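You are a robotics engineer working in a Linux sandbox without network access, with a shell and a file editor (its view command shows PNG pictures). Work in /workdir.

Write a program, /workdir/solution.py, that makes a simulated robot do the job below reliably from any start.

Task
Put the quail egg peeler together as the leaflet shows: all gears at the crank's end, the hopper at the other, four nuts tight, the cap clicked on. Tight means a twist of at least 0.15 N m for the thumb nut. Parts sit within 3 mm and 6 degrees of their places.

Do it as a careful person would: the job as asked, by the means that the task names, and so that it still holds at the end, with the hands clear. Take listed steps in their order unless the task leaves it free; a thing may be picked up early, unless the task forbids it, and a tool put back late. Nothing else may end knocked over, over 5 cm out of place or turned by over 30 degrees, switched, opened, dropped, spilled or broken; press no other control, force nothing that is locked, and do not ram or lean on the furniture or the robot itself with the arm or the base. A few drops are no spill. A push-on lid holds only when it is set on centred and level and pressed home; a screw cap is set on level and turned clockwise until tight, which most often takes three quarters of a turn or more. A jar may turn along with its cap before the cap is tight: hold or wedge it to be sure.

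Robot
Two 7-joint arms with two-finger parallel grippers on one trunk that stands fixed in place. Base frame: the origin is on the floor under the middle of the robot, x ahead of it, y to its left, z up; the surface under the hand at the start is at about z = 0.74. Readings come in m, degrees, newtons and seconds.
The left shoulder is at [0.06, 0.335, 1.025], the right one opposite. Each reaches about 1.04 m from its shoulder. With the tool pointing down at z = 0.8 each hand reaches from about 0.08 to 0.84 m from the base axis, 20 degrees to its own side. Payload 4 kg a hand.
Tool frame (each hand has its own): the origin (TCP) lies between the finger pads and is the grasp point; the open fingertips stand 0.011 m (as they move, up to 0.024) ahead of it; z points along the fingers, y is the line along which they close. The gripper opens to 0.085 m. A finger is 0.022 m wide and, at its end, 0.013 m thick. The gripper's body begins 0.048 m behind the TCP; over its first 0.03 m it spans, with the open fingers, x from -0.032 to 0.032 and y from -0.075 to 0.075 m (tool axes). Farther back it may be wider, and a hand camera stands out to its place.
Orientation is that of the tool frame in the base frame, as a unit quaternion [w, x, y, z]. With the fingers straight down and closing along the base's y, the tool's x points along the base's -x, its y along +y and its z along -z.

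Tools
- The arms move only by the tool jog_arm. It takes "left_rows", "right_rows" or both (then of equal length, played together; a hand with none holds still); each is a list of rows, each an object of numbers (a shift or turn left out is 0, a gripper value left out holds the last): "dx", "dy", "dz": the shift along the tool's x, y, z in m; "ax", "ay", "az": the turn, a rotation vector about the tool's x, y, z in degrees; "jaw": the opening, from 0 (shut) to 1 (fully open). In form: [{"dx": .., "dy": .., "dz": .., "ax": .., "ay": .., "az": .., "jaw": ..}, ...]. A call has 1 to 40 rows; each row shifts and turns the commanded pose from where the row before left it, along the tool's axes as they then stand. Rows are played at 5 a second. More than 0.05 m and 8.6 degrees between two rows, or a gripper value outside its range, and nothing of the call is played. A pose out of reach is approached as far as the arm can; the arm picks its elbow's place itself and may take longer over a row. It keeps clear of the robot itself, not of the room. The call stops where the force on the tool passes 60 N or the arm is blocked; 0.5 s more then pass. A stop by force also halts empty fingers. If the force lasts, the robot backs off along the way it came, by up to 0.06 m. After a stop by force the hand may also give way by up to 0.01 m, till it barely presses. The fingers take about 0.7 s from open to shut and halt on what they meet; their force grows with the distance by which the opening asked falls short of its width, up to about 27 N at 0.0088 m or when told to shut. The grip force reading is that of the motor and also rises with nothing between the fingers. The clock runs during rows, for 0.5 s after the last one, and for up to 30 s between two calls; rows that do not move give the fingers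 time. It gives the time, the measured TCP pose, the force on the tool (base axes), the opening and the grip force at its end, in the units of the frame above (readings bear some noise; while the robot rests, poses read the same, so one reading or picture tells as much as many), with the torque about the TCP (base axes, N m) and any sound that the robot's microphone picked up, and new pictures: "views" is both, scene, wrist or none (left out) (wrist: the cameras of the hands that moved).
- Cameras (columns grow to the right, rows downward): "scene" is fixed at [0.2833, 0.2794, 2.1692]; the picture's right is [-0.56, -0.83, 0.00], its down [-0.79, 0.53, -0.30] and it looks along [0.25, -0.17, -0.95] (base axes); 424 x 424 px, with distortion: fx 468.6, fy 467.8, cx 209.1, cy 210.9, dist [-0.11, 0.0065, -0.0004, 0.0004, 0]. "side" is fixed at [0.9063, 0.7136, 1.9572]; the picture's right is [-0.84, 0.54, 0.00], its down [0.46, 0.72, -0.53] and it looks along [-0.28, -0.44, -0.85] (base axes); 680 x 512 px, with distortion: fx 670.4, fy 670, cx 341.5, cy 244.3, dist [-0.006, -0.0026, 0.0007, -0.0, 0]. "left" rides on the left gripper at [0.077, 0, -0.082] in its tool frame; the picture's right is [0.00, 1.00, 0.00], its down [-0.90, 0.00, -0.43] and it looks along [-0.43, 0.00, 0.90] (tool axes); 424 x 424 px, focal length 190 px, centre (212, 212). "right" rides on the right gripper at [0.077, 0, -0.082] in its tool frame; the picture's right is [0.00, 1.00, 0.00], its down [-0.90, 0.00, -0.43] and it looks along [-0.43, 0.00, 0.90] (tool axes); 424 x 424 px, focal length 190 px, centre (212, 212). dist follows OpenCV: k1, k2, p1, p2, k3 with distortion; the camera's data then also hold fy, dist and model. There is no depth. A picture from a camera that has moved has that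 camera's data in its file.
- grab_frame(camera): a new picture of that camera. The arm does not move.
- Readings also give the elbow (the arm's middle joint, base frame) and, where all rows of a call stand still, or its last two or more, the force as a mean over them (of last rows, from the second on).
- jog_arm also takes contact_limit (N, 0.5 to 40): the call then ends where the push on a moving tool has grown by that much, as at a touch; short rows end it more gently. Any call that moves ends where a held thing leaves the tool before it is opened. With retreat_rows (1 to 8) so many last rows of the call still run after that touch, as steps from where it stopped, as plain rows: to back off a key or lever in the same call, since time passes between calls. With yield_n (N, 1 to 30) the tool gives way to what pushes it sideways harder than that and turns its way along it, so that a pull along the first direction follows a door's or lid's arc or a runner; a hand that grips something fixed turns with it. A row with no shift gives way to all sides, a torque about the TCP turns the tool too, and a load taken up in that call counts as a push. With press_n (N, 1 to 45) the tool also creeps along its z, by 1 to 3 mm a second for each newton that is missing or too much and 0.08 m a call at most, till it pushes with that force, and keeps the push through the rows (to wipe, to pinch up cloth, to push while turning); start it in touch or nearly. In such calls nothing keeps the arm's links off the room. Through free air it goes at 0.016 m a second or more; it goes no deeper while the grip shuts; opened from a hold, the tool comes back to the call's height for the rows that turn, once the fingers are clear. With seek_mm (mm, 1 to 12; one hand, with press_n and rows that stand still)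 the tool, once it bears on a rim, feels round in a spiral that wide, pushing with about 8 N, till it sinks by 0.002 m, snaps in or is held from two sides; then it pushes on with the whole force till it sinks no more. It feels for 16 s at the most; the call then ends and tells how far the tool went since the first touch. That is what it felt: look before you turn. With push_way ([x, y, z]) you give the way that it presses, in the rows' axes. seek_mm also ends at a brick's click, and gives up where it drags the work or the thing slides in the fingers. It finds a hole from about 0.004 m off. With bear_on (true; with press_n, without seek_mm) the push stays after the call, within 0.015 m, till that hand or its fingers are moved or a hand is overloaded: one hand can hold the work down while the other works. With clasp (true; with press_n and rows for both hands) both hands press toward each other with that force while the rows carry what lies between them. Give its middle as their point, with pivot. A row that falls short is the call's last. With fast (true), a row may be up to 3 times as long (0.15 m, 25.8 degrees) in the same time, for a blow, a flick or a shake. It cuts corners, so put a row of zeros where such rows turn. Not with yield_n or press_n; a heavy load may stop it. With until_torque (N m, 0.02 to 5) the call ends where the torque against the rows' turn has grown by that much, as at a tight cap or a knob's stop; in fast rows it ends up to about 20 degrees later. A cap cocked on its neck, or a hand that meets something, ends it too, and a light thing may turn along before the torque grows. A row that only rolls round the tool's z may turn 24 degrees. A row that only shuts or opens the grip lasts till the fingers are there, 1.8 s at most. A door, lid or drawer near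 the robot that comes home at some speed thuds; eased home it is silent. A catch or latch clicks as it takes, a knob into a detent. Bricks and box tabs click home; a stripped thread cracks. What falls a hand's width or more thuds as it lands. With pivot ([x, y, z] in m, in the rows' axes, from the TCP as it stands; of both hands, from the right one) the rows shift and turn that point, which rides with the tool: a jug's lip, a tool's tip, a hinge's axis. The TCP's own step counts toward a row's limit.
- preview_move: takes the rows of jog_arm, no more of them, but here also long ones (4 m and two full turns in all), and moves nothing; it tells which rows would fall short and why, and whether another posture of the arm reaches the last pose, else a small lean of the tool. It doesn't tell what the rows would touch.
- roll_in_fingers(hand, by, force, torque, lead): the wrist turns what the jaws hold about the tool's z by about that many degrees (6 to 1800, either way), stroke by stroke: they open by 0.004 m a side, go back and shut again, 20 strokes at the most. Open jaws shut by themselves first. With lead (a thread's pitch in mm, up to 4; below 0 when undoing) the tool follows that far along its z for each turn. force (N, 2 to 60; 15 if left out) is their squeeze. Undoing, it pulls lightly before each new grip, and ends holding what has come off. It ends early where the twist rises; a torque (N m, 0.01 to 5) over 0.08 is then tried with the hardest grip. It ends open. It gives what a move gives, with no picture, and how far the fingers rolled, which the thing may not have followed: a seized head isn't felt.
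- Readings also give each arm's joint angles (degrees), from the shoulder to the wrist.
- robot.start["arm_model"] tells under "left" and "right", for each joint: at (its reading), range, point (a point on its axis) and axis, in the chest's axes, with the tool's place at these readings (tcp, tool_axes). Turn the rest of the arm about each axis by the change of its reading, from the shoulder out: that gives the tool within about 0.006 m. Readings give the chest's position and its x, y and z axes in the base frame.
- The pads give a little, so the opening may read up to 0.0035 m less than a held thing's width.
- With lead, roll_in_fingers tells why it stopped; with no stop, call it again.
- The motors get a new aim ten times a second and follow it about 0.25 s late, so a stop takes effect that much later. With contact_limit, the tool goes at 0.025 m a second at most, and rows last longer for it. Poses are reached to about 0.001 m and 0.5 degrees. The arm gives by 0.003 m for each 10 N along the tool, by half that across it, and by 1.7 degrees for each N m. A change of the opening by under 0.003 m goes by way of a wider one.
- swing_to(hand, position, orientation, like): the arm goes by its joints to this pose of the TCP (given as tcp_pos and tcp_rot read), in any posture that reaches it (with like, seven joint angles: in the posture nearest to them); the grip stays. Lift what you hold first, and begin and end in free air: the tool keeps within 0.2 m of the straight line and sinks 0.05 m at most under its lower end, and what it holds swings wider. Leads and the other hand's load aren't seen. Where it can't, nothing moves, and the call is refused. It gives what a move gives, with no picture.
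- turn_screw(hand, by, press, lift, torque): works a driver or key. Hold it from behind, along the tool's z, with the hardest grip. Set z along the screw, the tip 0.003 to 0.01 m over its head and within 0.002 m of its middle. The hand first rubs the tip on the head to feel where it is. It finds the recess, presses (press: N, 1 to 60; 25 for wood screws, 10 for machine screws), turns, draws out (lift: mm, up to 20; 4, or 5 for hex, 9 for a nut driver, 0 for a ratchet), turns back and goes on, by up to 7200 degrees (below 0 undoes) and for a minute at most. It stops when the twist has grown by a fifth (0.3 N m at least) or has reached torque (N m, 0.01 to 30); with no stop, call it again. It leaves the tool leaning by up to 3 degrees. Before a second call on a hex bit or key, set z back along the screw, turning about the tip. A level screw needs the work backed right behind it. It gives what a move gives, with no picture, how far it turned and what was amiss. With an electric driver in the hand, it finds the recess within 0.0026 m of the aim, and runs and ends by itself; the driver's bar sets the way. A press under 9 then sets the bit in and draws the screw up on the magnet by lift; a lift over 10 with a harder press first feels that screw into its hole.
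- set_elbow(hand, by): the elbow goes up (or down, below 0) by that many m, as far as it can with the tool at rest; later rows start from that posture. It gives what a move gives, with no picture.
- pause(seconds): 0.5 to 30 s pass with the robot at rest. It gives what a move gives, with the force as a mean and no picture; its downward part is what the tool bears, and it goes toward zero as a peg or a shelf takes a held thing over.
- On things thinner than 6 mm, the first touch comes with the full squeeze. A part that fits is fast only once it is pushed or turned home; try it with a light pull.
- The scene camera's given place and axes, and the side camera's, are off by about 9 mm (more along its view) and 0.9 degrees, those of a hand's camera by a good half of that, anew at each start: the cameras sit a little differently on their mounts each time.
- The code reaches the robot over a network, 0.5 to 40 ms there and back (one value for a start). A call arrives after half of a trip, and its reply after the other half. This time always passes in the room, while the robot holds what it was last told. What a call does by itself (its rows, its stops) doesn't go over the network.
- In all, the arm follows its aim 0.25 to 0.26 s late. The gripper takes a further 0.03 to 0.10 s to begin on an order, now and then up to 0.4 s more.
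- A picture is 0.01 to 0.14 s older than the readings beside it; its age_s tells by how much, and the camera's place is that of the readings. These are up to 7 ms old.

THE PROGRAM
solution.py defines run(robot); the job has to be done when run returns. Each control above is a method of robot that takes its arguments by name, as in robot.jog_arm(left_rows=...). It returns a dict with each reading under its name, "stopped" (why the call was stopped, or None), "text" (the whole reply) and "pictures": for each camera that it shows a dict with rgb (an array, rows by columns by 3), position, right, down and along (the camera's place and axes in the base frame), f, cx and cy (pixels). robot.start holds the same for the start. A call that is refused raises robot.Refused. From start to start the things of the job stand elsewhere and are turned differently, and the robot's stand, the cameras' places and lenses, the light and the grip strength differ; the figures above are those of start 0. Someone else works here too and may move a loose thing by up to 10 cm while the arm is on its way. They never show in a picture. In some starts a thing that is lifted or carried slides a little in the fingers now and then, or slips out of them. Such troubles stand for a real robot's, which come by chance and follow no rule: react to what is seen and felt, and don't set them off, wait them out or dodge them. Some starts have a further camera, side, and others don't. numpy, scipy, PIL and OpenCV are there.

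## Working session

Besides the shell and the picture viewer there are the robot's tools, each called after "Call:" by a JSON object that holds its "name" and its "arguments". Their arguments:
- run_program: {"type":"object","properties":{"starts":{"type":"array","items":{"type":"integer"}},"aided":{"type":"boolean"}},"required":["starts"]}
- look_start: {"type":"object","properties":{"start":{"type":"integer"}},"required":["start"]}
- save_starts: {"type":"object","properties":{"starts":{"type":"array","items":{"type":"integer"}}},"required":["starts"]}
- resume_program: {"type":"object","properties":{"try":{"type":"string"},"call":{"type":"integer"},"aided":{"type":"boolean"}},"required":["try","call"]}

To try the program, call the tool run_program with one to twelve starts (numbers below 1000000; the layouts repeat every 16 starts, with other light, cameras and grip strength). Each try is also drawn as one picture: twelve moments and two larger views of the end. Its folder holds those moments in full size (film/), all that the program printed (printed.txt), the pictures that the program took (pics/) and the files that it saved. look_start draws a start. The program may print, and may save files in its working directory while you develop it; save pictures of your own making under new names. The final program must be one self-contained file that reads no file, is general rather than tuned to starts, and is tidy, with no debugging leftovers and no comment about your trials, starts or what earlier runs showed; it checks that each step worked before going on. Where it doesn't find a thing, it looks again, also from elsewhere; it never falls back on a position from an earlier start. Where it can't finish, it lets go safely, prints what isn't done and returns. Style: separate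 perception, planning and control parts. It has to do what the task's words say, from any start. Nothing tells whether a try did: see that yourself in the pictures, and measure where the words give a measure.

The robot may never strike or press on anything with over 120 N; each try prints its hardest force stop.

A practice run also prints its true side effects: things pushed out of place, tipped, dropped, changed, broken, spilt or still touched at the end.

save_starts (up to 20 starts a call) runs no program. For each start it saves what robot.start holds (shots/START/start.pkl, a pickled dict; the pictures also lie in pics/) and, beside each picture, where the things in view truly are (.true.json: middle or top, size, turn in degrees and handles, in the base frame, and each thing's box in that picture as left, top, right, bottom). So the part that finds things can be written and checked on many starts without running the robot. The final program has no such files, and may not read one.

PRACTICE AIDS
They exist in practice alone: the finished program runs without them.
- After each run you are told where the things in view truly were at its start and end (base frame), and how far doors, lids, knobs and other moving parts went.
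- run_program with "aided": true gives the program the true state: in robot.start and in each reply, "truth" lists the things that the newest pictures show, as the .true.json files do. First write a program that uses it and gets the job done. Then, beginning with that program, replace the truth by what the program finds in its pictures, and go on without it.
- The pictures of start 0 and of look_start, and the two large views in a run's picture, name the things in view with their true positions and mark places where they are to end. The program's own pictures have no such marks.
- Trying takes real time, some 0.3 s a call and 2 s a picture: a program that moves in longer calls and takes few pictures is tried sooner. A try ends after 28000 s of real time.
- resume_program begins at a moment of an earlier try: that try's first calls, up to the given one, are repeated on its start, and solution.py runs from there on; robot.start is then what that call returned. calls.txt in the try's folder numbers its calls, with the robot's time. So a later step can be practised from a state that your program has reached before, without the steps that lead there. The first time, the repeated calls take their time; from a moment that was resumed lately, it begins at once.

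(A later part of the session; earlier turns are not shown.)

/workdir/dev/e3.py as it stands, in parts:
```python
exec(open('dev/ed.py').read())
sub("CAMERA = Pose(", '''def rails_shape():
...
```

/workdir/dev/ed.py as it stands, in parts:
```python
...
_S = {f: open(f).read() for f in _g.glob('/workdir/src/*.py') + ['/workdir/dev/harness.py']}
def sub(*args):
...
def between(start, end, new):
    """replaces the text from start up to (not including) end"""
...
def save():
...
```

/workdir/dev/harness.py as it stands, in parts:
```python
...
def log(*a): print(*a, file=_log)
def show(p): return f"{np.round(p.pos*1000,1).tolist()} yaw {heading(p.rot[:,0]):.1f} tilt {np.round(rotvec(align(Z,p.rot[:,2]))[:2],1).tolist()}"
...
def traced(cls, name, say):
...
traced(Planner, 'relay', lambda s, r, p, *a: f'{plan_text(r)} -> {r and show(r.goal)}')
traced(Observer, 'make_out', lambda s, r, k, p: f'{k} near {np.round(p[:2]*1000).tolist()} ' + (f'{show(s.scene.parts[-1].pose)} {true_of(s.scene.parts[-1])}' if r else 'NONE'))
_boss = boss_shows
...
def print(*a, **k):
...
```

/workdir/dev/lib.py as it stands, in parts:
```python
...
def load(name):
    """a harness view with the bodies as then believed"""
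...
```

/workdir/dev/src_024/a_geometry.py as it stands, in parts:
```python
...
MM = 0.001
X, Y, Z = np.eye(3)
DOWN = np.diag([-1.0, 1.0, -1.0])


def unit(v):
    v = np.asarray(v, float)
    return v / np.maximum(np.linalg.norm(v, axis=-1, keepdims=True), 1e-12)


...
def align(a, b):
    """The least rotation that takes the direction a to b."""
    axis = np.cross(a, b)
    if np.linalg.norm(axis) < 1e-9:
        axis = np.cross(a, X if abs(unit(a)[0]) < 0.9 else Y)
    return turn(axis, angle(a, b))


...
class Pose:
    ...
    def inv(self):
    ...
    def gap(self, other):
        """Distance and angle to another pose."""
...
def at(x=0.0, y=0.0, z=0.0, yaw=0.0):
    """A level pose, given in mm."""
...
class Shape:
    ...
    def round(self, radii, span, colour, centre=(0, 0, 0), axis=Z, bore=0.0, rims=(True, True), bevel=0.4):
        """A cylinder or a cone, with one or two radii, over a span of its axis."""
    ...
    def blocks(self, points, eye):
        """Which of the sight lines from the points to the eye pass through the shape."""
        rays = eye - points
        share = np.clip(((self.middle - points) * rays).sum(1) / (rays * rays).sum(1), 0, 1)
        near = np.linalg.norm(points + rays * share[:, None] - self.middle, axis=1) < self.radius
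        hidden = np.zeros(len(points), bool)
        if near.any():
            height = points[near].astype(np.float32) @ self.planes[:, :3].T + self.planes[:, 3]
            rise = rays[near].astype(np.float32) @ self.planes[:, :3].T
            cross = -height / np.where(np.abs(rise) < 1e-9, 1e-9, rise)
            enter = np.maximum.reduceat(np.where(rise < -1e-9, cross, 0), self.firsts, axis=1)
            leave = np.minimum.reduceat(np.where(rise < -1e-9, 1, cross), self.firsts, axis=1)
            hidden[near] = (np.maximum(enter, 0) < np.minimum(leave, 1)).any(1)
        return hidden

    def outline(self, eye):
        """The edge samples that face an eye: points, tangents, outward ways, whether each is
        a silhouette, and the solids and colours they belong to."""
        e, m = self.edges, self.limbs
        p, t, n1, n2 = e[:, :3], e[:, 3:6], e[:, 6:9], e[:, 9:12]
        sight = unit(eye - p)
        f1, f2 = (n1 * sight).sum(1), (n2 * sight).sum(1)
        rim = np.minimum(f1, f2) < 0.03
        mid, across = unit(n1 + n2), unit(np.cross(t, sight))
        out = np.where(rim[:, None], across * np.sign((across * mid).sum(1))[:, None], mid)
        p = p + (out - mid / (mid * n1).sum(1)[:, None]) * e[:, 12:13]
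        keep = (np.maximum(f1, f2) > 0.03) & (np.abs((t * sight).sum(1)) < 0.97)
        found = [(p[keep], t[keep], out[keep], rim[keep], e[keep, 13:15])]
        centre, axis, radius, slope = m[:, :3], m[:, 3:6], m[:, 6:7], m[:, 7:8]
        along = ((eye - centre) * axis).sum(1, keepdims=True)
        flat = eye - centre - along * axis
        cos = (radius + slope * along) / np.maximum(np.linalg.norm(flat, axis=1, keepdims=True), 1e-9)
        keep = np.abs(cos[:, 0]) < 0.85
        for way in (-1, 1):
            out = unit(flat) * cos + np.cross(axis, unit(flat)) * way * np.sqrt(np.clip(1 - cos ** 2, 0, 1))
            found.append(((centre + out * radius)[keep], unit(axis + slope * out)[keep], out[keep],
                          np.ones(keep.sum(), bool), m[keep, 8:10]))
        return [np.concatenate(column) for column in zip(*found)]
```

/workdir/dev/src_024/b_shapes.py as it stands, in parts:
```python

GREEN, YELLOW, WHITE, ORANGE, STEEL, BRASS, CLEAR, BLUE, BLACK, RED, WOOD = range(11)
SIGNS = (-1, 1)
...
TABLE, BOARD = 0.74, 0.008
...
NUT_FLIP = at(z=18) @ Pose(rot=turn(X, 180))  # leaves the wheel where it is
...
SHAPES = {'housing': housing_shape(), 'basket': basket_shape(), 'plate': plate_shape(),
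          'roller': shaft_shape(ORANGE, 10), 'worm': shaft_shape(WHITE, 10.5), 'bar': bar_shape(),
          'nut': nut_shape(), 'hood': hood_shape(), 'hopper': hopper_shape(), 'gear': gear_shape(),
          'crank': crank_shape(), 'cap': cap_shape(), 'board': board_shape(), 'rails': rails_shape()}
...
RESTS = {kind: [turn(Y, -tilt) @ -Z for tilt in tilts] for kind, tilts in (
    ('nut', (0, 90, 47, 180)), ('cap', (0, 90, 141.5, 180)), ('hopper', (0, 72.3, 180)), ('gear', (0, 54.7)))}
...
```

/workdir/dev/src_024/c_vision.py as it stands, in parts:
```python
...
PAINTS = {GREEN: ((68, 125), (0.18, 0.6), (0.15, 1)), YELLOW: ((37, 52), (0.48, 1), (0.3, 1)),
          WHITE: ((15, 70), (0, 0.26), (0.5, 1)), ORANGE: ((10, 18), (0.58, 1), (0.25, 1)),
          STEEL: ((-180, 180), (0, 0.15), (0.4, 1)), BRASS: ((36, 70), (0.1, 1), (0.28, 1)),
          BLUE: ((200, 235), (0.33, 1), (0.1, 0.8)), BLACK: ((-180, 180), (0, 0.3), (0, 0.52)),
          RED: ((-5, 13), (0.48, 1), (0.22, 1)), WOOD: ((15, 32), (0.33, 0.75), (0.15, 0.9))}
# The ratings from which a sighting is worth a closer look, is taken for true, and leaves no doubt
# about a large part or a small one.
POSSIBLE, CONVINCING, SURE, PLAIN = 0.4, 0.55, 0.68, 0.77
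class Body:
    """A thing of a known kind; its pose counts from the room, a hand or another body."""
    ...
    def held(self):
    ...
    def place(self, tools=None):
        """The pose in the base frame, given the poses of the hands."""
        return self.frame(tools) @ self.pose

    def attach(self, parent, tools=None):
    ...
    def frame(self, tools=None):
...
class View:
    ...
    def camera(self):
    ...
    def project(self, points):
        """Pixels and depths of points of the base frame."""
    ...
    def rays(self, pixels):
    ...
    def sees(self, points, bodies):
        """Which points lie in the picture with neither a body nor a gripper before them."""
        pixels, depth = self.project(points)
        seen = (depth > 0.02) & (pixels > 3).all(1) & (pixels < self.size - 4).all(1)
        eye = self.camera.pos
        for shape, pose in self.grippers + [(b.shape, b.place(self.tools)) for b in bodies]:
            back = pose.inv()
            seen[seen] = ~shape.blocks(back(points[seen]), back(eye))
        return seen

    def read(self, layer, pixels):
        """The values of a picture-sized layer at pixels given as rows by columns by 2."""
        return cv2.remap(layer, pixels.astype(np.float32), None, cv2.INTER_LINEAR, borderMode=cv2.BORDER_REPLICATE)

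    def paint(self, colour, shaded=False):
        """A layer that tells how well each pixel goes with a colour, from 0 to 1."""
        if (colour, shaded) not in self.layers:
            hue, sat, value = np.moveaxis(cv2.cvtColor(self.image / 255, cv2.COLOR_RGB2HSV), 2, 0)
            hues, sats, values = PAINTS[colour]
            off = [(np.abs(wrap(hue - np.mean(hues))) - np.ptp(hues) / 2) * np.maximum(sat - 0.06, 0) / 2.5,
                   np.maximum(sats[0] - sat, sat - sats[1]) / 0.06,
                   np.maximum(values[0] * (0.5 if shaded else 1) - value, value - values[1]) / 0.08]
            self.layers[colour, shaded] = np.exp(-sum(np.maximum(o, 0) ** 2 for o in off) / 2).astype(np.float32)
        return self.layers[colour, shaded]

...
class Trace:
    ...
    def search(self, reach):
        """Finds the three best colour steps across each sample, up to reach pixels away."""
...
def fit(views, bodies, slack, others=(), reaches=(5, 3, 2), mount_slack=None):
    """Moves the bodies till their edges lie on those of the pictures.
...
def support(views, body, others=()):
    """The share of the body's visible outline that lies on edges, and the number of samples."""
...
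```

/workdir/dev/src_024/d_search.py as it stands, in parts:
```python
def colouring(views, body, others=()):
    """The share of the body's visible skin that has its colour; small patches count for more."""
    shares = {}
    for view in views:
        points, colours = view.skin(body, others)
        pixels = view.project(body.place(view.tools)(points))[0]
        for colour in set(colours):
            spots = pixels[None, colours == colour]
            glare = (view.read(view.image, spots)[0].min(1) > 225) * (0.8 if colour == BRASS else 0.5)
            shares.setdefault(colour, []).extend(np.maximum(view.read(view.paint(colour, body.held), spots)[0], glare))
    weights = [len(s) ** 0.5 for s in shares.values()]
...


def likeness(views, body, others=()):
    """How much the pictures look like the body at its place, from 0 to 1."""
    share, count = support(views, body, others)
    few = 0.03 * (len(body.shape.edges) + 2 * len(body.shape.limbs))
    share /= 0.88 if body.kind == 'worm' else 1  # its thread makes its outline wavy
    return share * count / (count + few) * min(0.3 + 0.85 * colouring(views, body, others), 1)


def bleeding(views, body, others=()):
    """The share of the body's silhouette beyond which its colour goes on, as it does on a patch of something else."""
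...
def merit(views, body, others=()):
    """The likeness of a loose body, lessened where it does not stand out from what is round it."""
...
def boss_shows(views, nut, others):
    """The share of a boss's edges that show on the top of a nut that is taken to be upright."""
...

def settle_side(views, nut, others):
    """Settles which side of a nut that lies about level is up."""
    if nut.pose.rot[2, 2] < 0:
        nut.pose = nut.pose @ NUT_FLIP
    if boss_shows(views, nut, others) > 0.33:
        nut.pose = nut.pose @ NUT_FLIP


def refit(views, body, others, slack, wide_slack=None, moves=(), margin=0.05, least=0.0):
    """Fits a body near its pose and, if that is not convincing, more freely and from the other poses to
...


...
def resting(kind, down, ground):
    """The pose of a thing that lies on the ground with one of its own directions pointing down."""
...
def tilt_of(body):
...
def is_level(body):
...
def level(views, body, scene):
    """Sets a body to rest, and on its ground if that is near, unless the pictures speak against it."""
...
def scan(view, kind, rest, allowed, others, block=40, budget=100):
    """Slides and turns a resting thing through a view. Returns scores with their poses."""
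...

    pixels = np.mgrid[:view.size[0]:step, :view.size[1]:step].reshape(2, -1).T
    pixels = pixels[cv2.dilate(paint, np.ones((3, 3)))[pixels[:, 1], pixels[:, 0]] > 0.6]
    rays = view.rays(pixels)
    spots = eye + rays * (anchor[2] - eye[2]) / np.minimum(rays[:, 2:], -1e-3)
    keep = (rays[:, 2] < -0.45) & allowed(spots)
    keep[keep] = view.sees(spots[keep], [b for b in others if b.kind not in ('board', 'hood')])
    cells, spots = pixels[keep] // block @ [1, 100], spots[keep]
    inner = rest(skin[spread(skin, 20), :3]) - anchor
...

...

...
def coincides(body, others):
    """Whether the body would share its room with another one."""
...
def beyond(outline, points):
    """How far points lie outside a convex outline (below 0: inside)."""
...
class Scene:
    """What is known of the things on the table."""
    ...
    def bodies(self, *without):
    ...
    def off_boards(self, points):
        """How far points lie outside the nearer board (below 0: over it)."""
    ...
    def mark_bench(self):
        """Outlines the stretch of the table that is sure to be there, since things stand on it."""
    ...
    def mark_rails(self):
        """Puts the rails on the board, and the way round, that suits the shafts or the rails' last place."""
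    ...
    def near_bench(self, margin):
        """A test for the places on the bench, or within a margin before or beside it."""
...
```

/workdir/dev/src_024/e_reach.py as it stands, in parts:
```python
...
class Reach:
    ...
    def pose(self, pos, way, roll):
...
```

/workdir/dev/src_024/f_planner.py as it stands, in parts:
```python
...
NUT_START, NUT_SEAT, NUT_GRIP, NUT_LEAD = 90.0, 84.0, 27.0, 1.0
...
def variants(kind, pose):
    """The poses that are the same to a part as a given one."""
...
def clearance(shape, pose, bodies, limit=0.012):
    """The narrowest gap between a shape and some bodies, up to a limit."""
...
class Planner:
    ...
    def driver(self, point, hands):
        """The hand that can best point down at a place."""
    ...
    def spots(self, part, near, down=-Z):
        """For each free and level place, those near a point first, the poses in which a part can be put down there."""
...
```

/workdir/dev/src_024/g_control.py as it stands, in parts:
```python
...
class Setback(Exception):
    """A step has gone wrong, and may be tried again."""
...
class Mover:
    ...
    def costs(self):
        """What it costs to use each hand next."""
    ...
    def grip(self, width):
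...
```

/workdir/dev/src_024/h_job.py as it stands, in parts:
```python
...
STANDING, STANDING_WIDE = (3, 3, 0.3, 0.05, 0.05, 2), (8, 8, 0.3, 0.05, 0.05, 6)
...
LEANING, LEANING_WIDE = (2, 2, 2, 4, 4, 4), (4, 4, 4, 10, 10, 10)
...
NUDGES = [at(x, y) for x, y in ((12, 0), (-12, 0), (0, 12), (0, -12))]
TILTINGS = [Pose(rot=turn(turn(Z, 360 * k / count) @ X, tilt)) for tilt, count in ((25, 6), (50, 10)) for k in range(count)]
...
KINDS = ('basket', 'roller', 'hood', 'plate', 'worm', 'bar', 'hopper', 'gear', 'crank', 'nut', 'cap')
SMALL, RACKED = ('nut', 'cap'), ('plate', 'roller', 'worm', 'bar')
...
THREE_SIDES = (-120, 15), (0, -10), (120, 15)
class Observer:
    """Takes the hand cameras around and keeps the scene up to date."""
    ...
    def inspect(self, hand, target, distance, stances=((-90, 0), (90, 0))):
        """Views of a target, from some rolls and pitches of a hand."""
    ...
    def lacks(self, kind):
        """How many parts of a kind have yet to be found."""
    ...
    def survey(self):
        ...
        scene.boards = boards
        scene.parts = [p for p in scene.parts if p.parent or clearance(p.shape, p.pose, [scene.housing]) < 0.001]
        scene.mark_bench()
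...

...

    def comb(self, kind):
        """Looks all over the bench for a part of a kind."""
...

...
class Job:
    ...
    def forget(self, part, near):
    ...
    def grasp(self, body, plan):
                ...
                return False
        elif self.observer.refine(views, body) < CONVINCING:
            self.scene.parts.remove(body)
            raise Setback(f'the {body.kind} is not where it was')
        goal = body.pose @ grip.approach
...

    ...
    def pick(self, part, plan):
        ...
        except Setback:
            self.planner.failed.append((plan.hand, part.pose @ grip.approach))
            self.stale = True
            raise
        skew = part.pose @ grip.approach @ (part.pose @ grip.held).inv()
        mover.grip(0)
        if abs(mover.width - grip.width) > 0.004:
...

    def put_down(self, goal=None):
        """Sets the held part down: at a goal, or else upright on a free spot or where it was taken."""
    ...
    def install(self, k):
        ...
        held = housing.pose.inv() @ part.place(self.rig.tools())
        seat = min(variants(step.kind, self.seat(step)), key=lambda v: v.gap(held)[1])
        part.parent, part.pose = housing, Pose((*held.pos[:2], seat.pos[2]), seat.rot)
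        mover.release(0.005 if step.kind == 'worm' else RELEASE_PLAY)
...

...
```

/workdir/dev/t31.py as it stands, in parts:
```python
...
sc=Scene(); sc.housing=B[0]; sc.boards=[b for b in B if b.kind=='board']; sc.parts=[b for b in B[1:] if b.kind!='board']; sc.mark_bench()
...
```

```bash
cd /workdir && cat > /tmp/e1.py <<'E'
exec(open('dev/ed.py').read())
sub("GREEN, YELLOW, WHITE, ORANGE, STEEL, BRASS, CLEAR, BLUE, BLACK, RED, WOOD = range(11)",
    "GREEN, YELLOW, WHITE, ORANGE, STEEL, BRASS, GOLD, CLEAR, BLUE, BLACK, RED, WOOD = range(12)")
sub("""BRASS: ((36, 70), (0.1, 1), (0.28, 1)),
          BLUE: ((200, 235), (0.33, 1), (0.1, 0.8)), BLACK: ((-180, 180), (0, 0.3), (0, 0.52)),
          RED: ((-5, 13), (0.48, 1), (0.22, 1)), WOOD: ((15, 32), (0.33, 0.75), (0.15, 0.9))}""",
"""BRASS: ((36, 70), (0.1, 1), (0.28, 1)),
          GOLD: ((40, 62), (0.42, 1), (0.2, 1)), BLUE: ((200, 235), (0.33, 1), (0.1, 0.8)),
          BLACK: ((-180, 180), (0, 0.3), (0, 0.52)), RED: ((-5, 13), (0.48, 1), (0.22, 1)),
          WOOD: ((15, 32), (0.33, 0.75), (0.15, 0.9))}""")
sub("""            self.layers[colour, shaded] = np.exp(-sum(np.maximum(o, 0) ** 2 for o in off) / 2).astype(np.float32)
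""", """            layer = np.exp(-sum(np.maximum(o, 0) ** 2 for o in off) / 2)
            if colour == BRASS:  # it shines almost white, but never far from a golden patch
                layer = np.maximum(layer, 0.8 * (self.image.min(2) > 225)) * cv2.dilate(self.paint(GOLD), np.ones((15, 15)))
            self.layers[colour, shaded] = layer.astype(np.float32)
""")
sub("glare = (view.read(view.image, spots)[0].min(1) > 225) * (0.8 if colour == BRASS else 0.5)",
    "glare = 0.5 * (view.read(view.image, spots)[0].min(1) > 225) * (colour != BRASS)")
sub("""    share /= 0.88 if body.kind == 'worm' else 1  # its thread makes its outline wavy""",
    """    share /= 0.88 if body.kind in ('worm', 'gear') else 1  # a thread or teeth make the outline wavy""")
between("def settle_side(", "def refit(", '''def settle_side(views, nut, others):
    """Settles, from close views, which side of a nut that lies about level is up."""
    if nut.pose.rot[2, 2] < 0:
        nut.pose = nut.pose @ NUT_FLIP
    if boss_shows(views, nut, others) > 0.33:
        nut.pose = nut.pose @ NUT_FLIP


''')
sub("""    keep[keep] = view.sees(spots[keep], [b for b in others if b.kind not in ('board', 'hood')])
""", """    feet = eye + rays * (TABLE + BOARD - eye[2]) / np.minimum(rays[:, 2:], -1e-3)
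    keep[keep] = view.sees(feet[keep], [b for b in others if b.kind not in ('board', 'hood')])
""")
between("        scene.parts = [p for p in scene.parts if p.parent or clearance", "    def comb(", '''        scene.parts = [p for p in scene.parts if p.parent or self.still_there(wide + close, p)]
        scene.mark_bench()
        doubts = self.spot_parts(wide, close, around)
        for kind in filter(self.lacks, KINDS):
            self.follow_up(kind, doubts[kind] + self.sightings(close, kind, scene.near_bench(0.05)))
        scene.mark_bench()
        scene.mark_rails()

    def still_there(self, views, part):
        inside = clearance(part.shape, part.pose, [self.scene.housing]) < 0.001
        return inside or refit(views, part, self.scene.bodies(part), STANDING) > CONVINCING + 0.05

    def spot_parts(self, wide, close, around):
        """Enters the upright parts that are surely seen. Returns, for each kind, the doubtful sightings."""
        scene, views, doubts, known = self.scene, wide + close, {}, len(self.scene.parts)
        for kind in filter(self.lacks, KINDS):
            scanned = views + around if kind in SMALL else views if kind == 'bar' else wide
            found = search(scanned, kind, scene.near_bench(0.05), scene.bodies(), self.lacks(kind),
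                           witnesses=[v for v in views if v not in scanned])
            sure = [part for rating, part in found[:self.lacks(kind)] if rating > (PLAIN if kind in SMALL else SURE)
                    and (kind != 'nut' or boss_shows(views, part, scene.bodies()) < 0.33)]
            doubts[kind] = [(rating, part) for rating, part in found if part not in sure]
            scene.parts += sure
        for board in scene.boards:
            fit(views, [board], [(5, 5, 0.01, 0.01, 0.01, 2)], scene.bodies())
        for part in scene.parts[known:]:
            self.refine(views, part)
        return doubts

    def refine(self, views, body, close=False):
        """Fits a loose body; a small one may lean on a board's edge. Returns its likeness."""
        others, slack = self.scene.bodies(body), STANDING if is_level(body) else LEANING
        if body.kind in SMALL and abs(self.scene.off_boards(body.pose.pos)) < 0.02:
            refit(views, body, others, slack, LEANING_WIDE, NUDGES + TILTINGS)
        else:
            refit(views, body, others, slack, STANDING_WIDE if is_level(body) else LEANING_WIDE, NUDGES)
        if close and body.kind == 'nut' and abs(body.pose.rot[2, 2]) > 0.85:
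            settle_side(views, body, others)
        level(views, body, self.scene)
        return likeness(views, body, others)

    def sightings(self, views, kind, allowed):
        """What some views may show of further parts of a kind, upright or toppled, each with its merit."""
        return sorted((found for down in RESTS.get(kind, [-Z])
                       for found in search(views, kind, allowed, self.scene.bodies(), down=down)[:2]
                       if found[0] > POSSIBLE), key=by_score, reverse=True)

    def follow_up(self, kind, sightings):
        """Takes a closer look at the likeliest sightings, till no part of a kind is lacking."""
        visited = []
        for rating, part in sorted(sightings, key=by_score, reverse=True):
            spot = part.pose(part.shape.middle)
            new = all(np.linalg.norm(spot - other) > 0.02 for other in visited) and not coincides(part, self.scene.bodies())
            if rating > POSSIBLE and new and self.lacks(kind) and len(visited) < 6:
                visited.append(spot)
                self.make_out(kind, spot, 0.035)

    def make_out(self, kind, spot, radius=0.4):
        """Looks at a spot from three sides, and enters the part of a kind that lies within a radius of it.
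        Tells whether one does."""
        others, on_bench = self.scene.bodies(), self.scene.near_bench(0.15)
        for _ in range(2):
            target = np.array([*spot[:2], TABLE])
            views = self.inspect(self.planner.driver(target + Z * 0.15, self.mover.costs()), target,
                                 0.21 + SHAPES[kind].radius / 2, THREE_SIDES)
            reach = radius + SHAPES[kind].radius
            parts = [part for _, part in self.sightings(views, kind, lambda points: on_bench(points) & (
                np.linalg.norm((points - target)[..., :2], axis=-1) < reach))[:4]]
            for part in parts:
                self.refine(views, part, close=True)
            rating, part = max(((merit(views, p, others), p) for p in parts), key=by_score, default=(0, None))
            if rating < CONVINCING:
                return False
            spot, radius = part.pose(part.shape.middle), 0.035
            if np.linalg.norm((spot - target)[:2]) < 0.06:
                break
        if rating < 0.6 or sum(likeness([view], part, others) > POSSIBLE for view in views) < 2:
            return False
        self.scene.parts.append(part)
        return True

''')
# a part that the fingers could not take is looked at anew
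sub("""        elif self.observer.refine(views, body) < CONVINCING:
            self.scene.parts.remove(body)
            raise""", """        elif self.observer.refine(views, body) < CONVINCING:
            raise""")
sub("""            self.planner.failed.append((plan.hand, part.pose @ grip.approach))
            self.stale = True
            raise""", """            self.planner.failed.append((plan.hand, part.pose @ grip.approach))
            self.stale |= part.kind in RACKED
            if clearance(part.shape, part.pose, [self.scene.housing]) > 0.001:
                self.forget(part, part.pose(part.shape.middle))
            raise""")
sub("""        self.stale = True
        raise Setback(f'there is no way to take the {step.kind} to its place')""",
"""        self.stale = True
        self.scene.parts = [p for p in self.scene.parts if p.parent or p.kind != step.kind
                            or clearance(p.shape, p.pose, [self.scene.housing]) < 0.001]
        raise Setback(f'there is no way to take the {step.kind} to its place')""")
sub("""        seat = min(variants(step.kind, self.seat(step)), key=lambda v: v.gap(held)[1])
""", """        if step.kind == 'nut' and held.pos[2] / MM < NUT_START - 1.8:
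            self.put_down()
            part.pose = part.pose @ at(z=-4) @ NUT_FLIP
            raise Setback('the nut slides down its stud, so it is upside down')
        seat = min(variants(step.kind, self.seat(step)), key=lambda v: v.gap(held)[1])
""")
sub("traced(Observer, 'make_out', lambda s, r, k, p:", "traced(Observer, 'make_out', lambda s, r, k, p, *a:")
save()
E
python /tmp/e1.py && OMP_NUM_THREADS=1 python dev/t31.py | grep -- '->'
```

```text
saved
   -> 0.7s [(np.float64(0.62), '[455.6, -342.95, 738.39] yaw 0.19 tilt [-0.06, -1.75]')]
   -> 2.9s []
   -> 2.4s [(np.float64(0.69), '[462.08, -343.55, 744.24] yaw -175.49 tilt [1.69, -48.33]')]
   -> 2.5s [(np.float64(0.59), '[454.77, -342.94, 757.57] yaw 178.55 tilt [54.55, 168.56]'), (np.float64(0.25), '[705.44, -387.68, 766.21] yaw -179.57 tilt [-172.16, 47.84]'), (np.float64(0.21), '[439.51, -340.82, 751.75] yaw -179.82 tilt [140.98, -110.3]')]
```

```bash
cd /workdir && cat >> dev/t31.py <<'E'
down=RESTS['nut'][1]
for v in V:
    f=scan(v,'nut',resting('nut',down,TABLE+BOARD),sc.near_bench(.15),B); f.sort(key=lambda x:-x[0])
    for s,p in f[:5]:
        b=Body('nut',p); print(round(s,2),show(p),end=' -> '); fit(V,[b],[(6,6,5,3,3,6)],B,reaches=(8,5,3,2)); print(show(b.pose),round(merit(V,b,B),2),coincides(b,B))
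E
OMP_NUM_THREADS=1 python dev/t31.py | tail -15
```

```text
0.79 [456.16, -345.35, 759.6] yaw 124.39 tilt [-74.27, -50.83] -> [460.7, -344.3, 753.44] yaw 117.59 tilt [-67.97, -56.39] 0.55 False
0.78 [453.58, -348.98, 759.6] yaw 88.85 tilt [-89.98, 1.81] -> [455.24, -351.08, 751.83] yaw -90.46 tilt [-91.15, -1.35] 0.73 False
0.77 [456.48, -347.76, 759.6] yaw 106.62 tilt [-86.24, -25.74] -> [455.51, -351.11, 751.59] yaw -121.71 tilt [-90.67, -3.65] 0.74 False
0.75 [463.37, -339.73, 759.6] yaw 177.69 tilt [-3.62, -89.93] -> [464.14, -339.39, 750.28] yaw -9.16 tilt [-5.67, -91.56] 0.61 False
0.75 [446.16, -338.05, 759.6] yaw 0.00 tilt [0.0, 90.0] -> [445.91, -337.36, 751.03] yaw -105.14 tilt [8.07, 89.75] 0.58 False
0.84 [394.69, -190.47, 759.6] yaw -87.23 tilt [89.89, 4.35] -> [391.85, -188.09, 749.47] yaw 107.36 tilt [90.04, 5.51] 0.75 True
0.83 [387.22, -193.11, 759.6] yaw -45.27 tilt [63.93, 63.34] -> [385.54, -191.71, 751.06] yaw -57.30 tilt [63.83, 62.46] 0.79 True
0.83 [390.9, -190.27, 759.6] yaw -66.25 tilt [82.38, 36.25] -> [388.69, -189.08, 749.93] yaw -22.75 tilt [82.64, 34.82] 0.75 True
0.81 [411.42, -62.49, 759.6] yaw -66.25 tilt [82.38, 36.25] -> [410.84, -64.13, 758.18] yaw -132.50 tilt [80.21, 40.22] 0.67 True
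0.8 [387.02, -146.18, 759.6] yaw -87.23 tilt [89.89, 4.35] -> [382.58, -143.21, 750.24] yaw -178.82 tilt [89.47, 10.11] 0.75 True
0.85 [391.5, -196.63, 759.6] yaw -73.37 tilt [86.24, 25.76] -> [390.26, -188.99, 750.25] yaw -145.45 tilt [86.78, 22.94] 0.77 True
0.84 [392.43, -196.5, 759.6] yaw -91.28 tilt [89.98, -2.02] -> [392.62, -195.27, 756.58] yaw 83.02 tilt [91.49, 0.96] 0.64 True
0.82 [389.26, -150.47, 759.6] yaw -109.20 tilt [84.99, -29.6] -> [387.2, -144.65, 751.67] yaw 136.63 tilt [85.06, -30.25] 0.68 True
0.82 [454.81, -336.91, 759.6] yaw -91.28 tilt [89.98, -2.02] -> [455.24, -333.19, 751.17] yaw -74.96 tilt [88.98, 0.73] 0.82 False
0.81 [375.97, -155.79, 759.6] yaw -37.54 tilt [54.84, 71.36] -> [376.21, -147.83, 752.19] yaw -66.84 tilt [56.49, 68.92] 0.73 True
```

```bash
cd /workdir && cat > /tmp/e2.py <<'E'
exec(open('dev/ed.py').read())
sub("""    pixels = pixels[cv2.dilate(paint, np.ones((3, 3)))[pixels[:, 1], pixels[:, 0]] > 0.6]
""", """    pixels = pixels[(cv2.dilate(paint, np.ones((3, 3))) > 0.6)[pixels[:, 1], pixels[:, 0]]]
    for known in (b for b in others if b.kind in (kind, 'basket', 'plate') and not b.held):
        corners, depths = view.project(known.place()(known.shape.points))
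        if depths.min() > 0.02:
            pixels = pixels[beyond(cv2.convexHull(np.float32(corners))[:, 0], pixels) > 3]
""")
sub("""    feet = eye + rays * (TABLE + BOARD - eye[2]) / np.minimum(rays[:, 2:], -1e-3)
    keep[keep] = view.sees(feet[keep], [b for b in others if b.kind not in ('board', 'hood')])
""", """    keep[keep] = view.sees(spots[keep], [b for b in others if b.kind not in ('board', 'hood')])
""")
sub("pixels[(cv2.dilate(paint, np.ones((3, 3))) > 0.6)[pixels[:, 1], pixels[:, 0]]]", "pixels[cv2.dilate(paint, np.ones((3, 3)))[pixels[:, 1], pixels[:, 0]] > 0.6]")
save()
E
python /tmp/e2.py && OMP_NUM_THREADS=1 python dev/t31.py | grep -- '^   ->'
```

```text
saved
   -> 1.3s [(np.float64(0.62), '[455.6, -342.95, 738.39] yaw 0.19 tilt [-0.06, -1.75]')]
   -> 2.7s [(np.float64(0.82), '[455.24, -333.19, 751.17] yaw -74.96 tilt [88.98, 0.73]')]
   -> 4.1s [(np.float64(0.69), '[451.43, -337.99, 743.67] yaw -57.97 tilt [38.85, 25.35]')]
   -> 2.9s [(np.float64(0.59), '[454.77, -342.94, 757.57] yaw 178.55 tilt [54.55, 168.56]'), (np.float64(0.34), '[416.81, -87.92, 762.17] yaw -179.96 tilt [166.47, 67.99]'), (np.float64(0.25), '[705.44, -387.68, 766.21] yaw -179.57 tilt [-172.16, 47.84]')]
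```

```bash
cd /workdir && cat > dev/t34.py <<'E'
exec(open('dev/lib.py').read())
import re
for run in sys.argv[1:]:
    L=open(f'runs/{run}/log.txt').read()
    m=re.search(r'TASK 1 .*?picture (v\d+)',L,re.S)
    n=int(m.group(1)[1:]); last,B=load(f'{run}/v{n:03d}')
    V=[load(f'{run}/v{k:03d}')[0] for k in range(1,17)]
    for v in V: v.mounts=last.mounts
    wide,close,around=V[:4],V[8:10]+V[14:16],V[4:8]+V[10:14]
    sc=Scene(); sc.housing=B[0]; sc.boards=[b for b in B if b.kind=='board']; sc.parts=[b for b in B[1:] if b.kind not in('board','nut','cap')]; 
    parts=sc.parts; sc.parts=[]; sc.mark_bench(); sc.parts=parts
    o=Observer(sc,None,None); t=time.time()
    d=o.spot_parts(wide,close,around)
    f=lambda b: str(np.round(b.pose(b.shape.middle)[:2]*1000).astype(int).tolist())
    print(run[4:],f'{time.time()-t:.0f}s','was',' '.join(f(b)+(f'/{tilt_of(b):.0f}' if tilt_of(b)>3 else '') for b in B if b.kind in SMALL))
    print('      sure',' '.join(b.kind[0]+f(b)+(f'/{tilt_of(b):.0f}' if tilt_of(b)>3 else '') for b in sc.parts if b.kind in SMALL),' doubts',' '.join(f'{b.kind[0]}{f(b)}:{r:.2f}' for k in d for r,b in d[k] if r>.4))
E
export OMP_NUM_THREADS=1; (python dev/t34.py 024_start81 024_start86 024_start90 024_start92 024_start93 024_start95 023_start64 023_start69 > /tmp/o1 &  python dev/t34.py 023_start70 023_start72 023_start73 023_start75 023_start78 020_start50 020_start51 020_start55 > /tmp/o2; wait); cat /tmp/o1 /tmp/o2 | sed 's/, /,/g'
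```

```text
start81 35s was [434,-218] [433,-259] [446,-428]/180 [411,-309] [412,73]
      sure n[434,-218] n[433,-259] c[412,73]  doubts n[447,-427]:0.88 n[410,-309]:0.77
start86 50s was [419,-209] [440,-167] [421,-90] [410,-43]/47 [468,355]
      sure n[419,-209] n[440,-167] n[421,-90]  doubts n[408,-42]:0.64 c[467,356]:0.70
start90 47s was [388,-402] [350,-141]/34 [352,-266]/56 [449,242]
      sure   doubts n[349,-211]:0.70 n[351,-141]:0.58 n[389,-402]:0.48 n[357,-265]:0.43 c[448,241]:0.65
start92 38s was [383,-150] [413,-62] [392,-197] [488,390]/90 [509,295]
      sure n[383,-150] n[392,-196] n[413,-62]  doubts n[455,-341]:0.70 n[506,506]:0.59 n[477,502]:0.52 c[510,295]:0.76
start93 50s was [489,-215] [584,-91] [487,-303] [516,-377]/30 [570,171]
      sure n[489,-215] n[584,-91]  doubts n[487,-302]:0.75 n[516,-377]:0.74 n[676,456]:0.46 n[503,-214]:0.44 n[588,-78]:0.44 n[657,456]:0.44 c[570,171]:0.64 c[483,-302]:0.42
start95 28s was [386,-117] [402,-229] [430,-168] [464,276] [478,-401]
      sure n[386,-117] n[402,-229] n[430,-168] c[464,276]  doubts n[479,-402]:0.88
start64 41s was [474,-246] [494,-288] [454,-91] [593,220] [451,-403]
      sure c[593,220]  doubts n[474,-246]:0.76 n[494,-288]:0.74 n[457,-92]:0.71 n[451,-402]:0.64 n[545,294]:0.41 c[493,-287]:0.44
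start69 25s was [469,41] [481,-152] [487,-195] [455,-307] [545,268]
      sure n[469,41] n[481,-152] n[487,-195] n[455,-307] c[545,268]  doubts 
start70 54s was [441,-166] [420,-209] [422,-89] [468,357] [773,521]/90
      sure n[441,-166] n[420,-209] n[422,-89]  doubts n[409,-42]:0.62 n[468,357]:0.41 c[468,357]:0.77
start72 56s was [435,-191] [461,-242] [434,-10] [485,-113] [518,297]
      sure n[435,-191] n[434,-10]  doubts n[461,-242]:0.77 n[485,-113]:0.74 n[476,489]:0.45 c[516,296]:0.73
start73 48s was [384,-386] [399,-204] [466,-131] [421,-310] [597,161]
      sure n[384,-386]  doubts n[399,-204]:0.75 n[466,-132]:0.71 n[421,-311]:0.69 c[596,161]:0.77
start75 44s was [450,-65]/13 [484,-173] [503,-277]/13 [451,-129]/37 [540,312]
      sure n[450,-65]/14 n[484,-173] c[540,312]  doubts n[503,-277]:0.81 n[450,-129]:0.72 n[625,557]:0.46 n[553,556]:0.40
start78 23s was [460,-296] [433,-127] [449,-179] [437,-62] [606,290]
      sure n[460,-296] n[449,-179] n[433,-127] n[437,-62] c[606,290]  doubts 
start50 36s was [487,-107] [482,-155] [472,-233] [446,-5] [561,342]
      sure n[487,-107] n[482,-155] n[472,-233] n[446,-5]  doubts c[561,342]:0.76
start51 38s was [481,-344] [387,-148] [413,-201] [423,-18] [526,283]
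      sure n[481,-344] n[387,-148] n[413,-201] c[526,283]  doubts n[424,-19]:0.73
start55 39s was [438,-237] [530,-487] [549,-208] [547,-71] [436,-362]
      sure n[438,-237] n[530,-487]  doubts n[549,-208]:0.84 n[441,-356]:0.65 n[526,322]:0.61 n[528,221]:0.43 c[547,-72]:0.70 c[433,-362]:0.43
```

```bash
cd /workdir && cat > dev/t35.py <<'E'
exec(open('dev/lib.py').read())
import re
ims=[]
for run in ['023_start64','024_start90','023_start73','023_start72']:
    L=open(f'runs/{run}/log.txt').read()
    m=re.search(r'TASK 1 .*?picture (v\d+)',L,re.S)
    n=int(m.group(1)[1:]); last,B=load(f'{run}/v{n:03d}')
    V=[load(f'{run}/v{k:03d}')[0] for k in range(1,17)]
    for v in V: v.mounts=last.mounts
    for b in B:
        if b.kind=='nut':
            r=[]
            for s in (.42,.35,.28):
                PAINTS[GOLD]=((40,62),(s,1),(.2,1))
                for v in V: v.layers={}
                r.append(round(colouring(V,b,B),2))
            print(run,np.round(b.pose.pos*1000),'support',round(support(V,b,B)[0],2),'colour',r,'bleed',round(bleeding(V,b,B),2),'merit',round(merit(V,b,B),2))
E
python dev/t35.py
```

```text
023_start64 [ 474. -246.  748.] support 0.75 colour [np.float64(0.86), np.float64(0.89), np.float64(0.89)] bleed 0.15 merit 0.74
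023_start64 [ 494. -288.  748.] support 0.74 colour [np.float64(0.84), np.float64(0.84), np.float64(0.84)] bleed 0.14 merit 0.73
023_start64 [454. -91. 740.] support 0.66 colour [np.float64(0.89), np.float64(0.89), np.float64(0.89)] bleed 0.03 merit 0.65
023_start64 [ 451. -403.  740.] support 0.71 colour [np.float64(0.71), np.float64(0.71), np.float64(0.71)] bleed 0.25 merit 0.63
024_start90 [ 388. -402.  740.] support 0.62 colour [np.float64(0.67), np.float64(0.72), np.float64(0.73)] bleed 0.39 merit 0.49
024_start90 [ 354. -142.  743.] support 0.64 colour [np.float64(0.9), np.float64(0.9), np.float64(0.9)] bleed 0.06 merit 0.63
024_start90 [ 358. -266.  746.] support 0.58 colour [np.float64(0.79), np.float64(0.8), np.float64(0.82)] bleed 0.14 merit 0.57
023_start73 [ 384. -386.  740.] support 0.83 colour [np.float64(0.95), np.float64(0.95), np.float64(0.95)] bleed 0.02 merit 0.82
023_start73 [ 399. -204.  740.] support 0.7 colour [np.float64(0.9), np.float64(0.9), np.float64(0.9)] bleed 0.0 merit 0.69
023_start73 [ 466. -131.  748.] support 0.69 colour [np.float64(0.96), np.float64(0.96), np.float64(0.96)] bleed 0.0 merit 0.69
023_start73 [ 421. -310.  748.] support 0.7 colour [np.float64(0.82), np.float64(0.83), np.float64(0.84)] bleed 0.06 merit 0.7
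023_start72 [ 435. -191.  740.] support 0.8 colour [np.float64(0.94), np.float64(0.94), np.float64(0.94)] bleed 0.12 merit 0.79
023_start72 [ 461. -242.  748.] support 0.8 colour [np.float64(0.81), np.float64(0.83), np.float64(0.88)] bleed 0.18 merit 0.79
023_start72 [434. -10. 740.] support 0.75 colour [np.float64(0.89), np.float64(0.89), np.float64(0.9)] bleed 0.13 merit 0.74
023_start72 [ 485. -113.  748.] support 0.74 colour [np.float64(0.87), np.float64(0.87), np.float64(0.89)] bleed 0.08 merit 0.73
```

```bash
cd /workdir && sed -i 's/GOLD: ((40, 62), (0.42, 1)/GOLD: ((40, 62), (0.36, 1)/' src/c_vision.py && OMP_NUM_THREADS=1 python -m cProfile -o /tmp/p.prof dev/t34.py 024_start86 && python -c "
import pstats; pstats.Stats('/tmp/p.prof').sort_stats('tottime').print_stats(22)" | cut -c1-150 | tail -28; cat dev/t25.py
```

```text
start86 58s was [419, -209] [440, -167] [421, -90] [410, -43]/47 [468, 355]
      sure n[419, -209] n[440, -167] n[421, -90]  doubts n[408, -42]:0.64 c[467, 356]:0.70
   Ordered by: internal time
   List reduced from 2409 to 22 due to restriction <22>

   ncalls  tottime  percall  cumtime  percall filename:lineno(function)
   128541    9.212    0.000   19.773    0.000 /workdir/src/a_geometry.py:225(blocks)
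   742026    5.544    0.000    5.544    0.000 {method 'reduce' of 'numpy.ufunc' objects}
    11954    3.387    0.000   32.125    0.003 /workdir/src/c_vision.py:71(sees)
   302918    2.902    0.000    3.003    0.000 /workdir/src/a_geometry.py:75(__call__)
   205625    2.703    0.000    3.700    0.000 /workdir/src/a_geometry.py:72(__matmul__)
     5209    2.487    0.000    7.782    0.001 /workdir/src/a_geometry.py:240(outline)
  1084357    1.990    0.000    1.990    0.000 {built-in method numpy.array}
    39511    1.905    0.000    1.905    0.000 {method 'reduceat' of 'numpy.ufunc' objects}
   136003    1.447    0.000    2.167    0.000 /workdir/src/a_geometry.py:78(inv)
    29293    1.387    0.000    2.038    0.000 /workdir/src/c_vision.py:60(project)
       52    1.269    0.024   29.443    0.566 /workdir/src/c_vision.py:178(fit)
    92901    1.104    0.000    3.195    0.000 /workdir/src/a_geometry.py:26(unit)
   513434    1.043    0.000    3.879    0.000 /workdir/src/a_geometry.py:68(__init__)
     8220    0.806    0.000    1.723    0.000 /workdir/src/c_vision.py:167(errors)
     5209    0.755    0.000   34.533    0.007 /workdir/src/c_vision.py:123(__init__)


# offline test of the righting planner
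exec(open('/workdir/dev/lib.py').read())
S=pickle.load(open('/workdir/shots/4/start.pkl','rb'))
chest=Pose(S['chest position'],np.transpose(S['chest axes'])); reach={h:Reach(S['arm_model'][h],chest) for h in HANDS}
v,B=load(sys.argv[1]); sc=Scene(); sc.housing=B[0]; sc.boards=B[1:3]; sc.parts=[b for b in B[3:] if not b.held]; sc.mark_bench(); sc.rails=Body("rails",B[1].pose if B[1].pose.rot[0,0]>0 else B[1].pose@at(yaw=180)); pl=Planner(sc,reach)
_t=Planner.transfer
def transfer(self,part,goals,hover,tools,hands,grips=None):
    global LAST
    LAST=grips,goals; return _t(self,part,goals,hover,tools,hands,grips)
Planner.transfer=transfer; LAST=None
def why(part):
    if not LAST: return ''
    G=LAST[0]; P=[part.pose@g.approach for g in G]; st=np.min([pl._strain(h,np.array([p.pos for p in P]),np.array([p.rot for p in P]),.008) for h in HANDS],0)
    ok=[k for k in np.argsort(st)[:150] if np.isfinite(st[k]) and np.isfinite(crowding(G[k].width+GRIP_PLAY,P[k],sc.standing()))]
    return f' grips {len(G)} reachable {np.isfinite(st).sum()} free {len(ok)} tilts {sorted({round(angle(p.rot[:,2],-Z)) for p in P})} down {np.round(part.pose.rot[:,2],2)}'
rng=np.random.default_rng(int(sys.argv[2]))
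for kind in sys.argv[3:] or RESTS:
  for down in RESTS[kind][1:]:
    part=Body(kind,Pose()); poses=next(itertools.islice(pl.spots(part,np.array([rng.uniform(.4,.7),rng.uniform(-.2,.3),0]),down),0,1)); part.pose=poses[rng.integers(len(poses))]; sc.parts.append(part); txt=str(np.round(part.pose.pos[:2]*1000).tolist()); t0=time.time(); LAST=None
    while tilt_of(part)>5:
        r=pl.righting(part,v.tools,dict.fromkeys(HANDS,0))
        if not r: txt+=' FAIL'+why(part); break
        txt+=f" [{r.hand[0]} cost {r.cost:.0f} gc {r.grip.cost:.1f} w {r.grip.width*1000:.0f} tilts {angle((part.pose@r.grip.held).rot[:,2],-Z):.0f} {angle((r.goal@r.grip.held).rot[:,2],-Z):.0f} -> {np.round(r.goal.pos[:2]*1000).tolist()} {angle(r.goal.rot[:,2],Z):.0f} z {(lowest(part.shape,r.goal)-TABLE)*1000:.1f}]"; part.pose=r.goal
        d=min([turn(Z,y)@q for q in RESTS[kind][:2] for y in ([heading(-part.pose.rot[2])] if ROUND.get(kind) is Z else (0,180))],key=lambda q:angle(q,-part.pose.rot[2]))
        part.pose=part.pose.turned(align(part.pose.rot@d,-Z),part.pose(part.shape.middle)); part.pose=part.pose.shifted(Z*(TABLE+BOARD*(sc.off_boards(part.pose.pos)<0)-lowest(part.shape,part.pose)))
    sc.parts.remove(part); print(kind,round(angle(down,-Z)),txt,f'{time.time()-t0:.0f}s',flush=True)
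```

```bash
cd /workdir && cat > /tmp/e3.py <<'E'
exec(open('dev/ed.py').read())
sub('''def unit(v):
    v = np.asarray(v, float)
    return v / np.maximum(np.linalg.norm(v, axis=-1, keepdims=True), 1e-12)
''', '''def norm(v):
    """The length of a vector, or of each of many."""
    return np.sqrt(np.einsum('...k,...k', v, v))


def unit(v):
    v = np.asarray(v, float)
    return v / np.maximum(norm(v), 1e-12)[..., None]


def cross(a, b):
    return a[..., NEXT] * b[..., LAST] - a[..., LAST] * b[..., NEXT]


def passes(start, end, middle):
    """How near the lines from some starts to some ends pass by some points."""
    line = end - start
    share = np.einsum('...k,...k', middle - start, line) / np.einsum('...k,...k', line, line)
    return norm(start + line * share.clip(0, 1)[..., None] - middle)
''')
sub("X, Y, Z = np.eye(3)\n", "X, Y, Z = np.eye(3)\nNEXT, LAST = np.array([1, 2, 0]), np.array([2, 0, 1])\n")
between("        rays = eye - points\n", "    def outline(self, eye):", '''        near = passes(points, eye, self.middle) < self.radius
        hidden = np.zeros(len(points), bool)
        if near.any():
            height = points[near].astype(np.float32) @ self.planes[:, :3].T + self.planes[:, 3]
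            rise = (eye - points[near]).astype(np.float32) @ self.planes[:, :3].T
            share = -height / np.where(np.abs(rise) < 1e-9, 1e-9, rise)
            enter = np.maximum.reduceat(np.where(rise < -1e-9, share, 0), self.firsts, axis=1)
            leave = np.minimum.reduceat(np.where(rise < -1e-9, 1, share), self.firsts, axis=1)
            hidden[near] = (np.maximum(enter, 0) < np.minimum(leave, 1)).any(1)
        return hidden

''')
sub("        return self.frame(tools) @ self.pose\n", "        return self.pose if self.parent is None else self.frame(tools) @ self.pose\n")
between("        eye = self.camera.pos\n        for shape, pose in self.grippers", "    def read(", '''        if not seen.any():
            return seen
        eye, middle = self.camera.pos, points[seen].mean(0)
        things = [(b.shape, b.place(self.tools)) for b in bodies]
        if self.gripper_cover()[tuple(pixels[seen].astype(int).T // 8)].any():
            things += self.grippers
        gaps = passes(middle, eye, np.array([pose(shape.middle) for shape, pose in things]).reshape(-1, 3))
        for (shape, pose), gap in zip(things, gaps - norm(points[seen] - middle).max()):
            if gap < shape.radius:
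                seen[seen] = ~shape.blocks((points[seen] - pose.pos) @ pose.rot, (eye - pose.pos) @ pose.rot)
        return seen

    def gripper_cover(self):
        """A coarse map, by columns and rows, of where the grippers may show."""
        if 'grippers' not in self.layers:
            grid = np.mgrid[4:self.size[0] + 4:8, 4:self.size[1] + 4:8]
            eye = self.camera.pos
            far = eye + self.rays(grid.reshape(2, -1).T)
            covered = sum(shape.blocks(pose.inv()(far), pose.inv()(eye)) for shape, pose in self.grippers)
            self.layers['grippers'] = cv2.dilate(np.uint8(covered.reshape(grid.shape[1:])), np.ones((7, 7)))
        return self.layers['grippers']

''')
import re
for f in _S:
    if 'harness' in f: continue
    s=_S[f]
    s=s.replace('np.cross(','cross(')
    s=re.sub(r'np\.linalg\.norm\(((?:[^()]|\((?:[^()]|\([^()]*\))*\))*?), axis=-?1\)', r'norm(\1)', s)
    s=re.sub(r'np\.linalg\.norm\(((?:[^(),]|\((?:[^()]|\([^()]*\))*\))*?)\)', r'norm(\1)', s)
    _S[f]=s
save()
E
python /tmp/e3.py; grep -n "np.linalg.norm\|cross =\|[^_a-z.]norm =" src/*.py; OMP_NUM_THREADS=1 python -m cProfile -o /tmp/p.prof dev/t34.py 024_start86 && python -c "
import pstats; pstats.Stats('/tmp/p.prof').sort_stats('tottime').print_stats(14)" | cut -c1-150 | tail -18
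```

```text
saved
src/a_geometry.py:263:        mid, across = unit(n1 + n2), unit(cross(t, sight))
src/a_geometry.py:271:        cos = (radius + slope * along) / np.maximum(np.linalg.norm(flat, axis=1, keepdims=True), 1e-9)
src/c_vision.py:174:        slope = np.linalg.norm(profile[:, 2:] - profile[:, :-2], axis=2)
src/d_search.py:123:        across = unit(cross(Z, axis))
src/e_reach.py:35:        across = turn(way, roll) @ -self._wrist(pos, way)[2]
src/e_reach.py:44:        across = np.degrees(np.arctan2(-span[..., 1] * np.sign(self.shoulder[1]), span[..., 0]))
src/f_planner.py:243:            across = reach.sweep(first, roll, last)
start86 33s was [419, -209] [440, -167] [421, -90] [410, -43]/47 [468, 355]
      sure n[419, -209] n[440, -167] n[421, -90]  doubts n[408, -42]:0.64 c[467, 356]:0.70

   ncalls  tottime  percall  cumtime  percall filename:lineno(function)
    15964    3.185    0.000    6.633    0.000 /workdir/src/a_geometry.py:242(blocks)
   181275    2.576    0.000    2.576    0.000 {method 'reduce' of 'numpy.ufunc' objects}
     5209    2.285    0.000    5.114    0.001 /workdir/src/a_geometry.py:255(outline)
    11954    2.150    0.000   12.160    0.001 /workdir/src/c_vision.py:71(sees)
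    31021    1.426    0.000    1.426    0.000 {method 'reduceat' of 'numpy.ufunc' objects}
    29293    1.394    0.000    2.056    0.000 /workdir/src/c_vision.py:60(project)
   174294    1.244    0.000    1.244    0.000 {built-in method numpy._core._multiarray_umath.c_einsum}
   111279    1.184    0.000    1.230    0.000 /workdir/src/a_geometry.py:92(__call__)
   127240    1.109    0.000    2.360    0.000 /workdir/src/a_geometry.py:27(norm)
       52    1.094    0.021   15.407    0.296 /workdir/src/c_vision.py:194(fit)
    23527    1.075    0.000    2.353    0.000 /workdir/src/a_geometry.py:41(passes)
    75109    1.068    0.000    1.497    0.000 /workdir/src/a_geometry.py:89(__matmul__)
    40446    1.011    0.000    1.011    0.000 /workdir/src/a_geometry.py:37(cross)
```

```bash
cd /workdir && sed -i 's/np.linalg.norm(flat, axis=1, keepdims=True)/norm(flat)[:, None]/; s/np.linalg.norm(profile\[:, 2:\] - profile\[:, :-2\], axis=2)/norm(profile[:, 2:] - profile[:, :-2])/' src/a_geometry.py src/c_vision.py && OMP_NUM_THREADS=1 python -m cProfile -o /tmp/p.prof dev/t25.py 023_start76/v070 1 nut plate | cut -c1-250 && python -c "
import pstats; pstats.Stats('/tmp/p.prof').sort_stats('cumtime').print_stats('workdir',16)" | cut -c1-150 | tail -20
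```

```text
   ncalls  tottime  percall  cumtime  percall filename:lineno(function)
        1    0.001    0.001    4.737    4.737 /workdir/src/f_planner.py:1(<module>)
        9    0.606    0.067    4.293    0.477 /workdir/src/f_planner.py:68(grips_round)
    35996    0.192    0.000    1.861    0.000 /workdir/src/a_geometry.py:48(turn)
    36330    0.375    0.000    1.106    0.000 /workdir/src/a_geometry.py:32(unit)
        1    0.000    0.000    1.046    1.046 /workdir/src/a_geometry.py:1(<module>)
    15026    0.098    0.000    0.958    0.000 /workdir/src/a_geometry.py:115(at)
    38357    0.366    0.000    0.744    0.000 /workdir/src/a_geometry.py:27(norm)
        1    0.001    0.001    0.478    0.478 /workdir/src/b_shapes.py:1(<module>)
       63    0.072    0.001    0.439    0.007 /workdir/src/f_planner.py:34(grips_at)
       66    0.031    0.000    0.425    0.006 /workdir/src/a_geometry.py:150(prism)
    16533    0.335    0.000    0.335    0.000 /workdir/src/a_geometry.py:37(cross)
    15001    0.238    0.000    0.311    0.000 /workdir/src/a_geometry.py:89(__matmul__)
       49    0.001    0.000    0.295    0.006 /workdir/src/a_geometry.py:168(box)
    49007    0.083    0.000    0.237    0.000 /workdir/src/a_geometry.py:85(__init__)
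        1    0.000    0.000    0.212    0.212 /workdir/src/c_vision.py:46(__init__)
        2    0.000    0.000    0.206    0.103 /workdir/src/b_shapes.py:145(gripper_shape)

Traceback (most recent call last):
  File "dev/t25.py", line 19, in <module>
    part=Body(kind,Pose()); poses=next(itertools.islice(pl.spots(part,np.array([rng.uniform(.4,.7),rng.uniform(-.2,.3),0]),down),0,1)); part.pose=poses[rng.integers(len(poses))]; sc.parts.append(part); txt=str(np.round(part.pose.pos[:2]*1000).tolist()); t0=time.time(); LAST=None
                                  ~~~~^^^^^^^^^^^^^^^^^^^^^^^^^^^^^^^^^^^^^^^^^^^^^^^^^^^^^^^^^^^^^^^^^^^^^^^^^^^^^^^^^^^^^^^^^^^^^^^^
  File "/workdir/src/f_planner.py", line 252, in spots
    scene, shape, rest = self.scene, part.shape, resting(part.kind, down, TABLE)
                                                 ~~~~~~~^^^^^^^^^^^^^^^^^^^^^^^^
  File "/workdir/src/d_search.py", line 99, in resting
    rot = align(down, -Z)
  File "/workdir/src/a_geometry.py", line 65, in align
    if norm(axis) < 1e-9:
       ^^^^^^^^^^^^^^^^^
ValueError: The truth value of an array with more than one element is ambiguous. Use a.any() or a.all()
```

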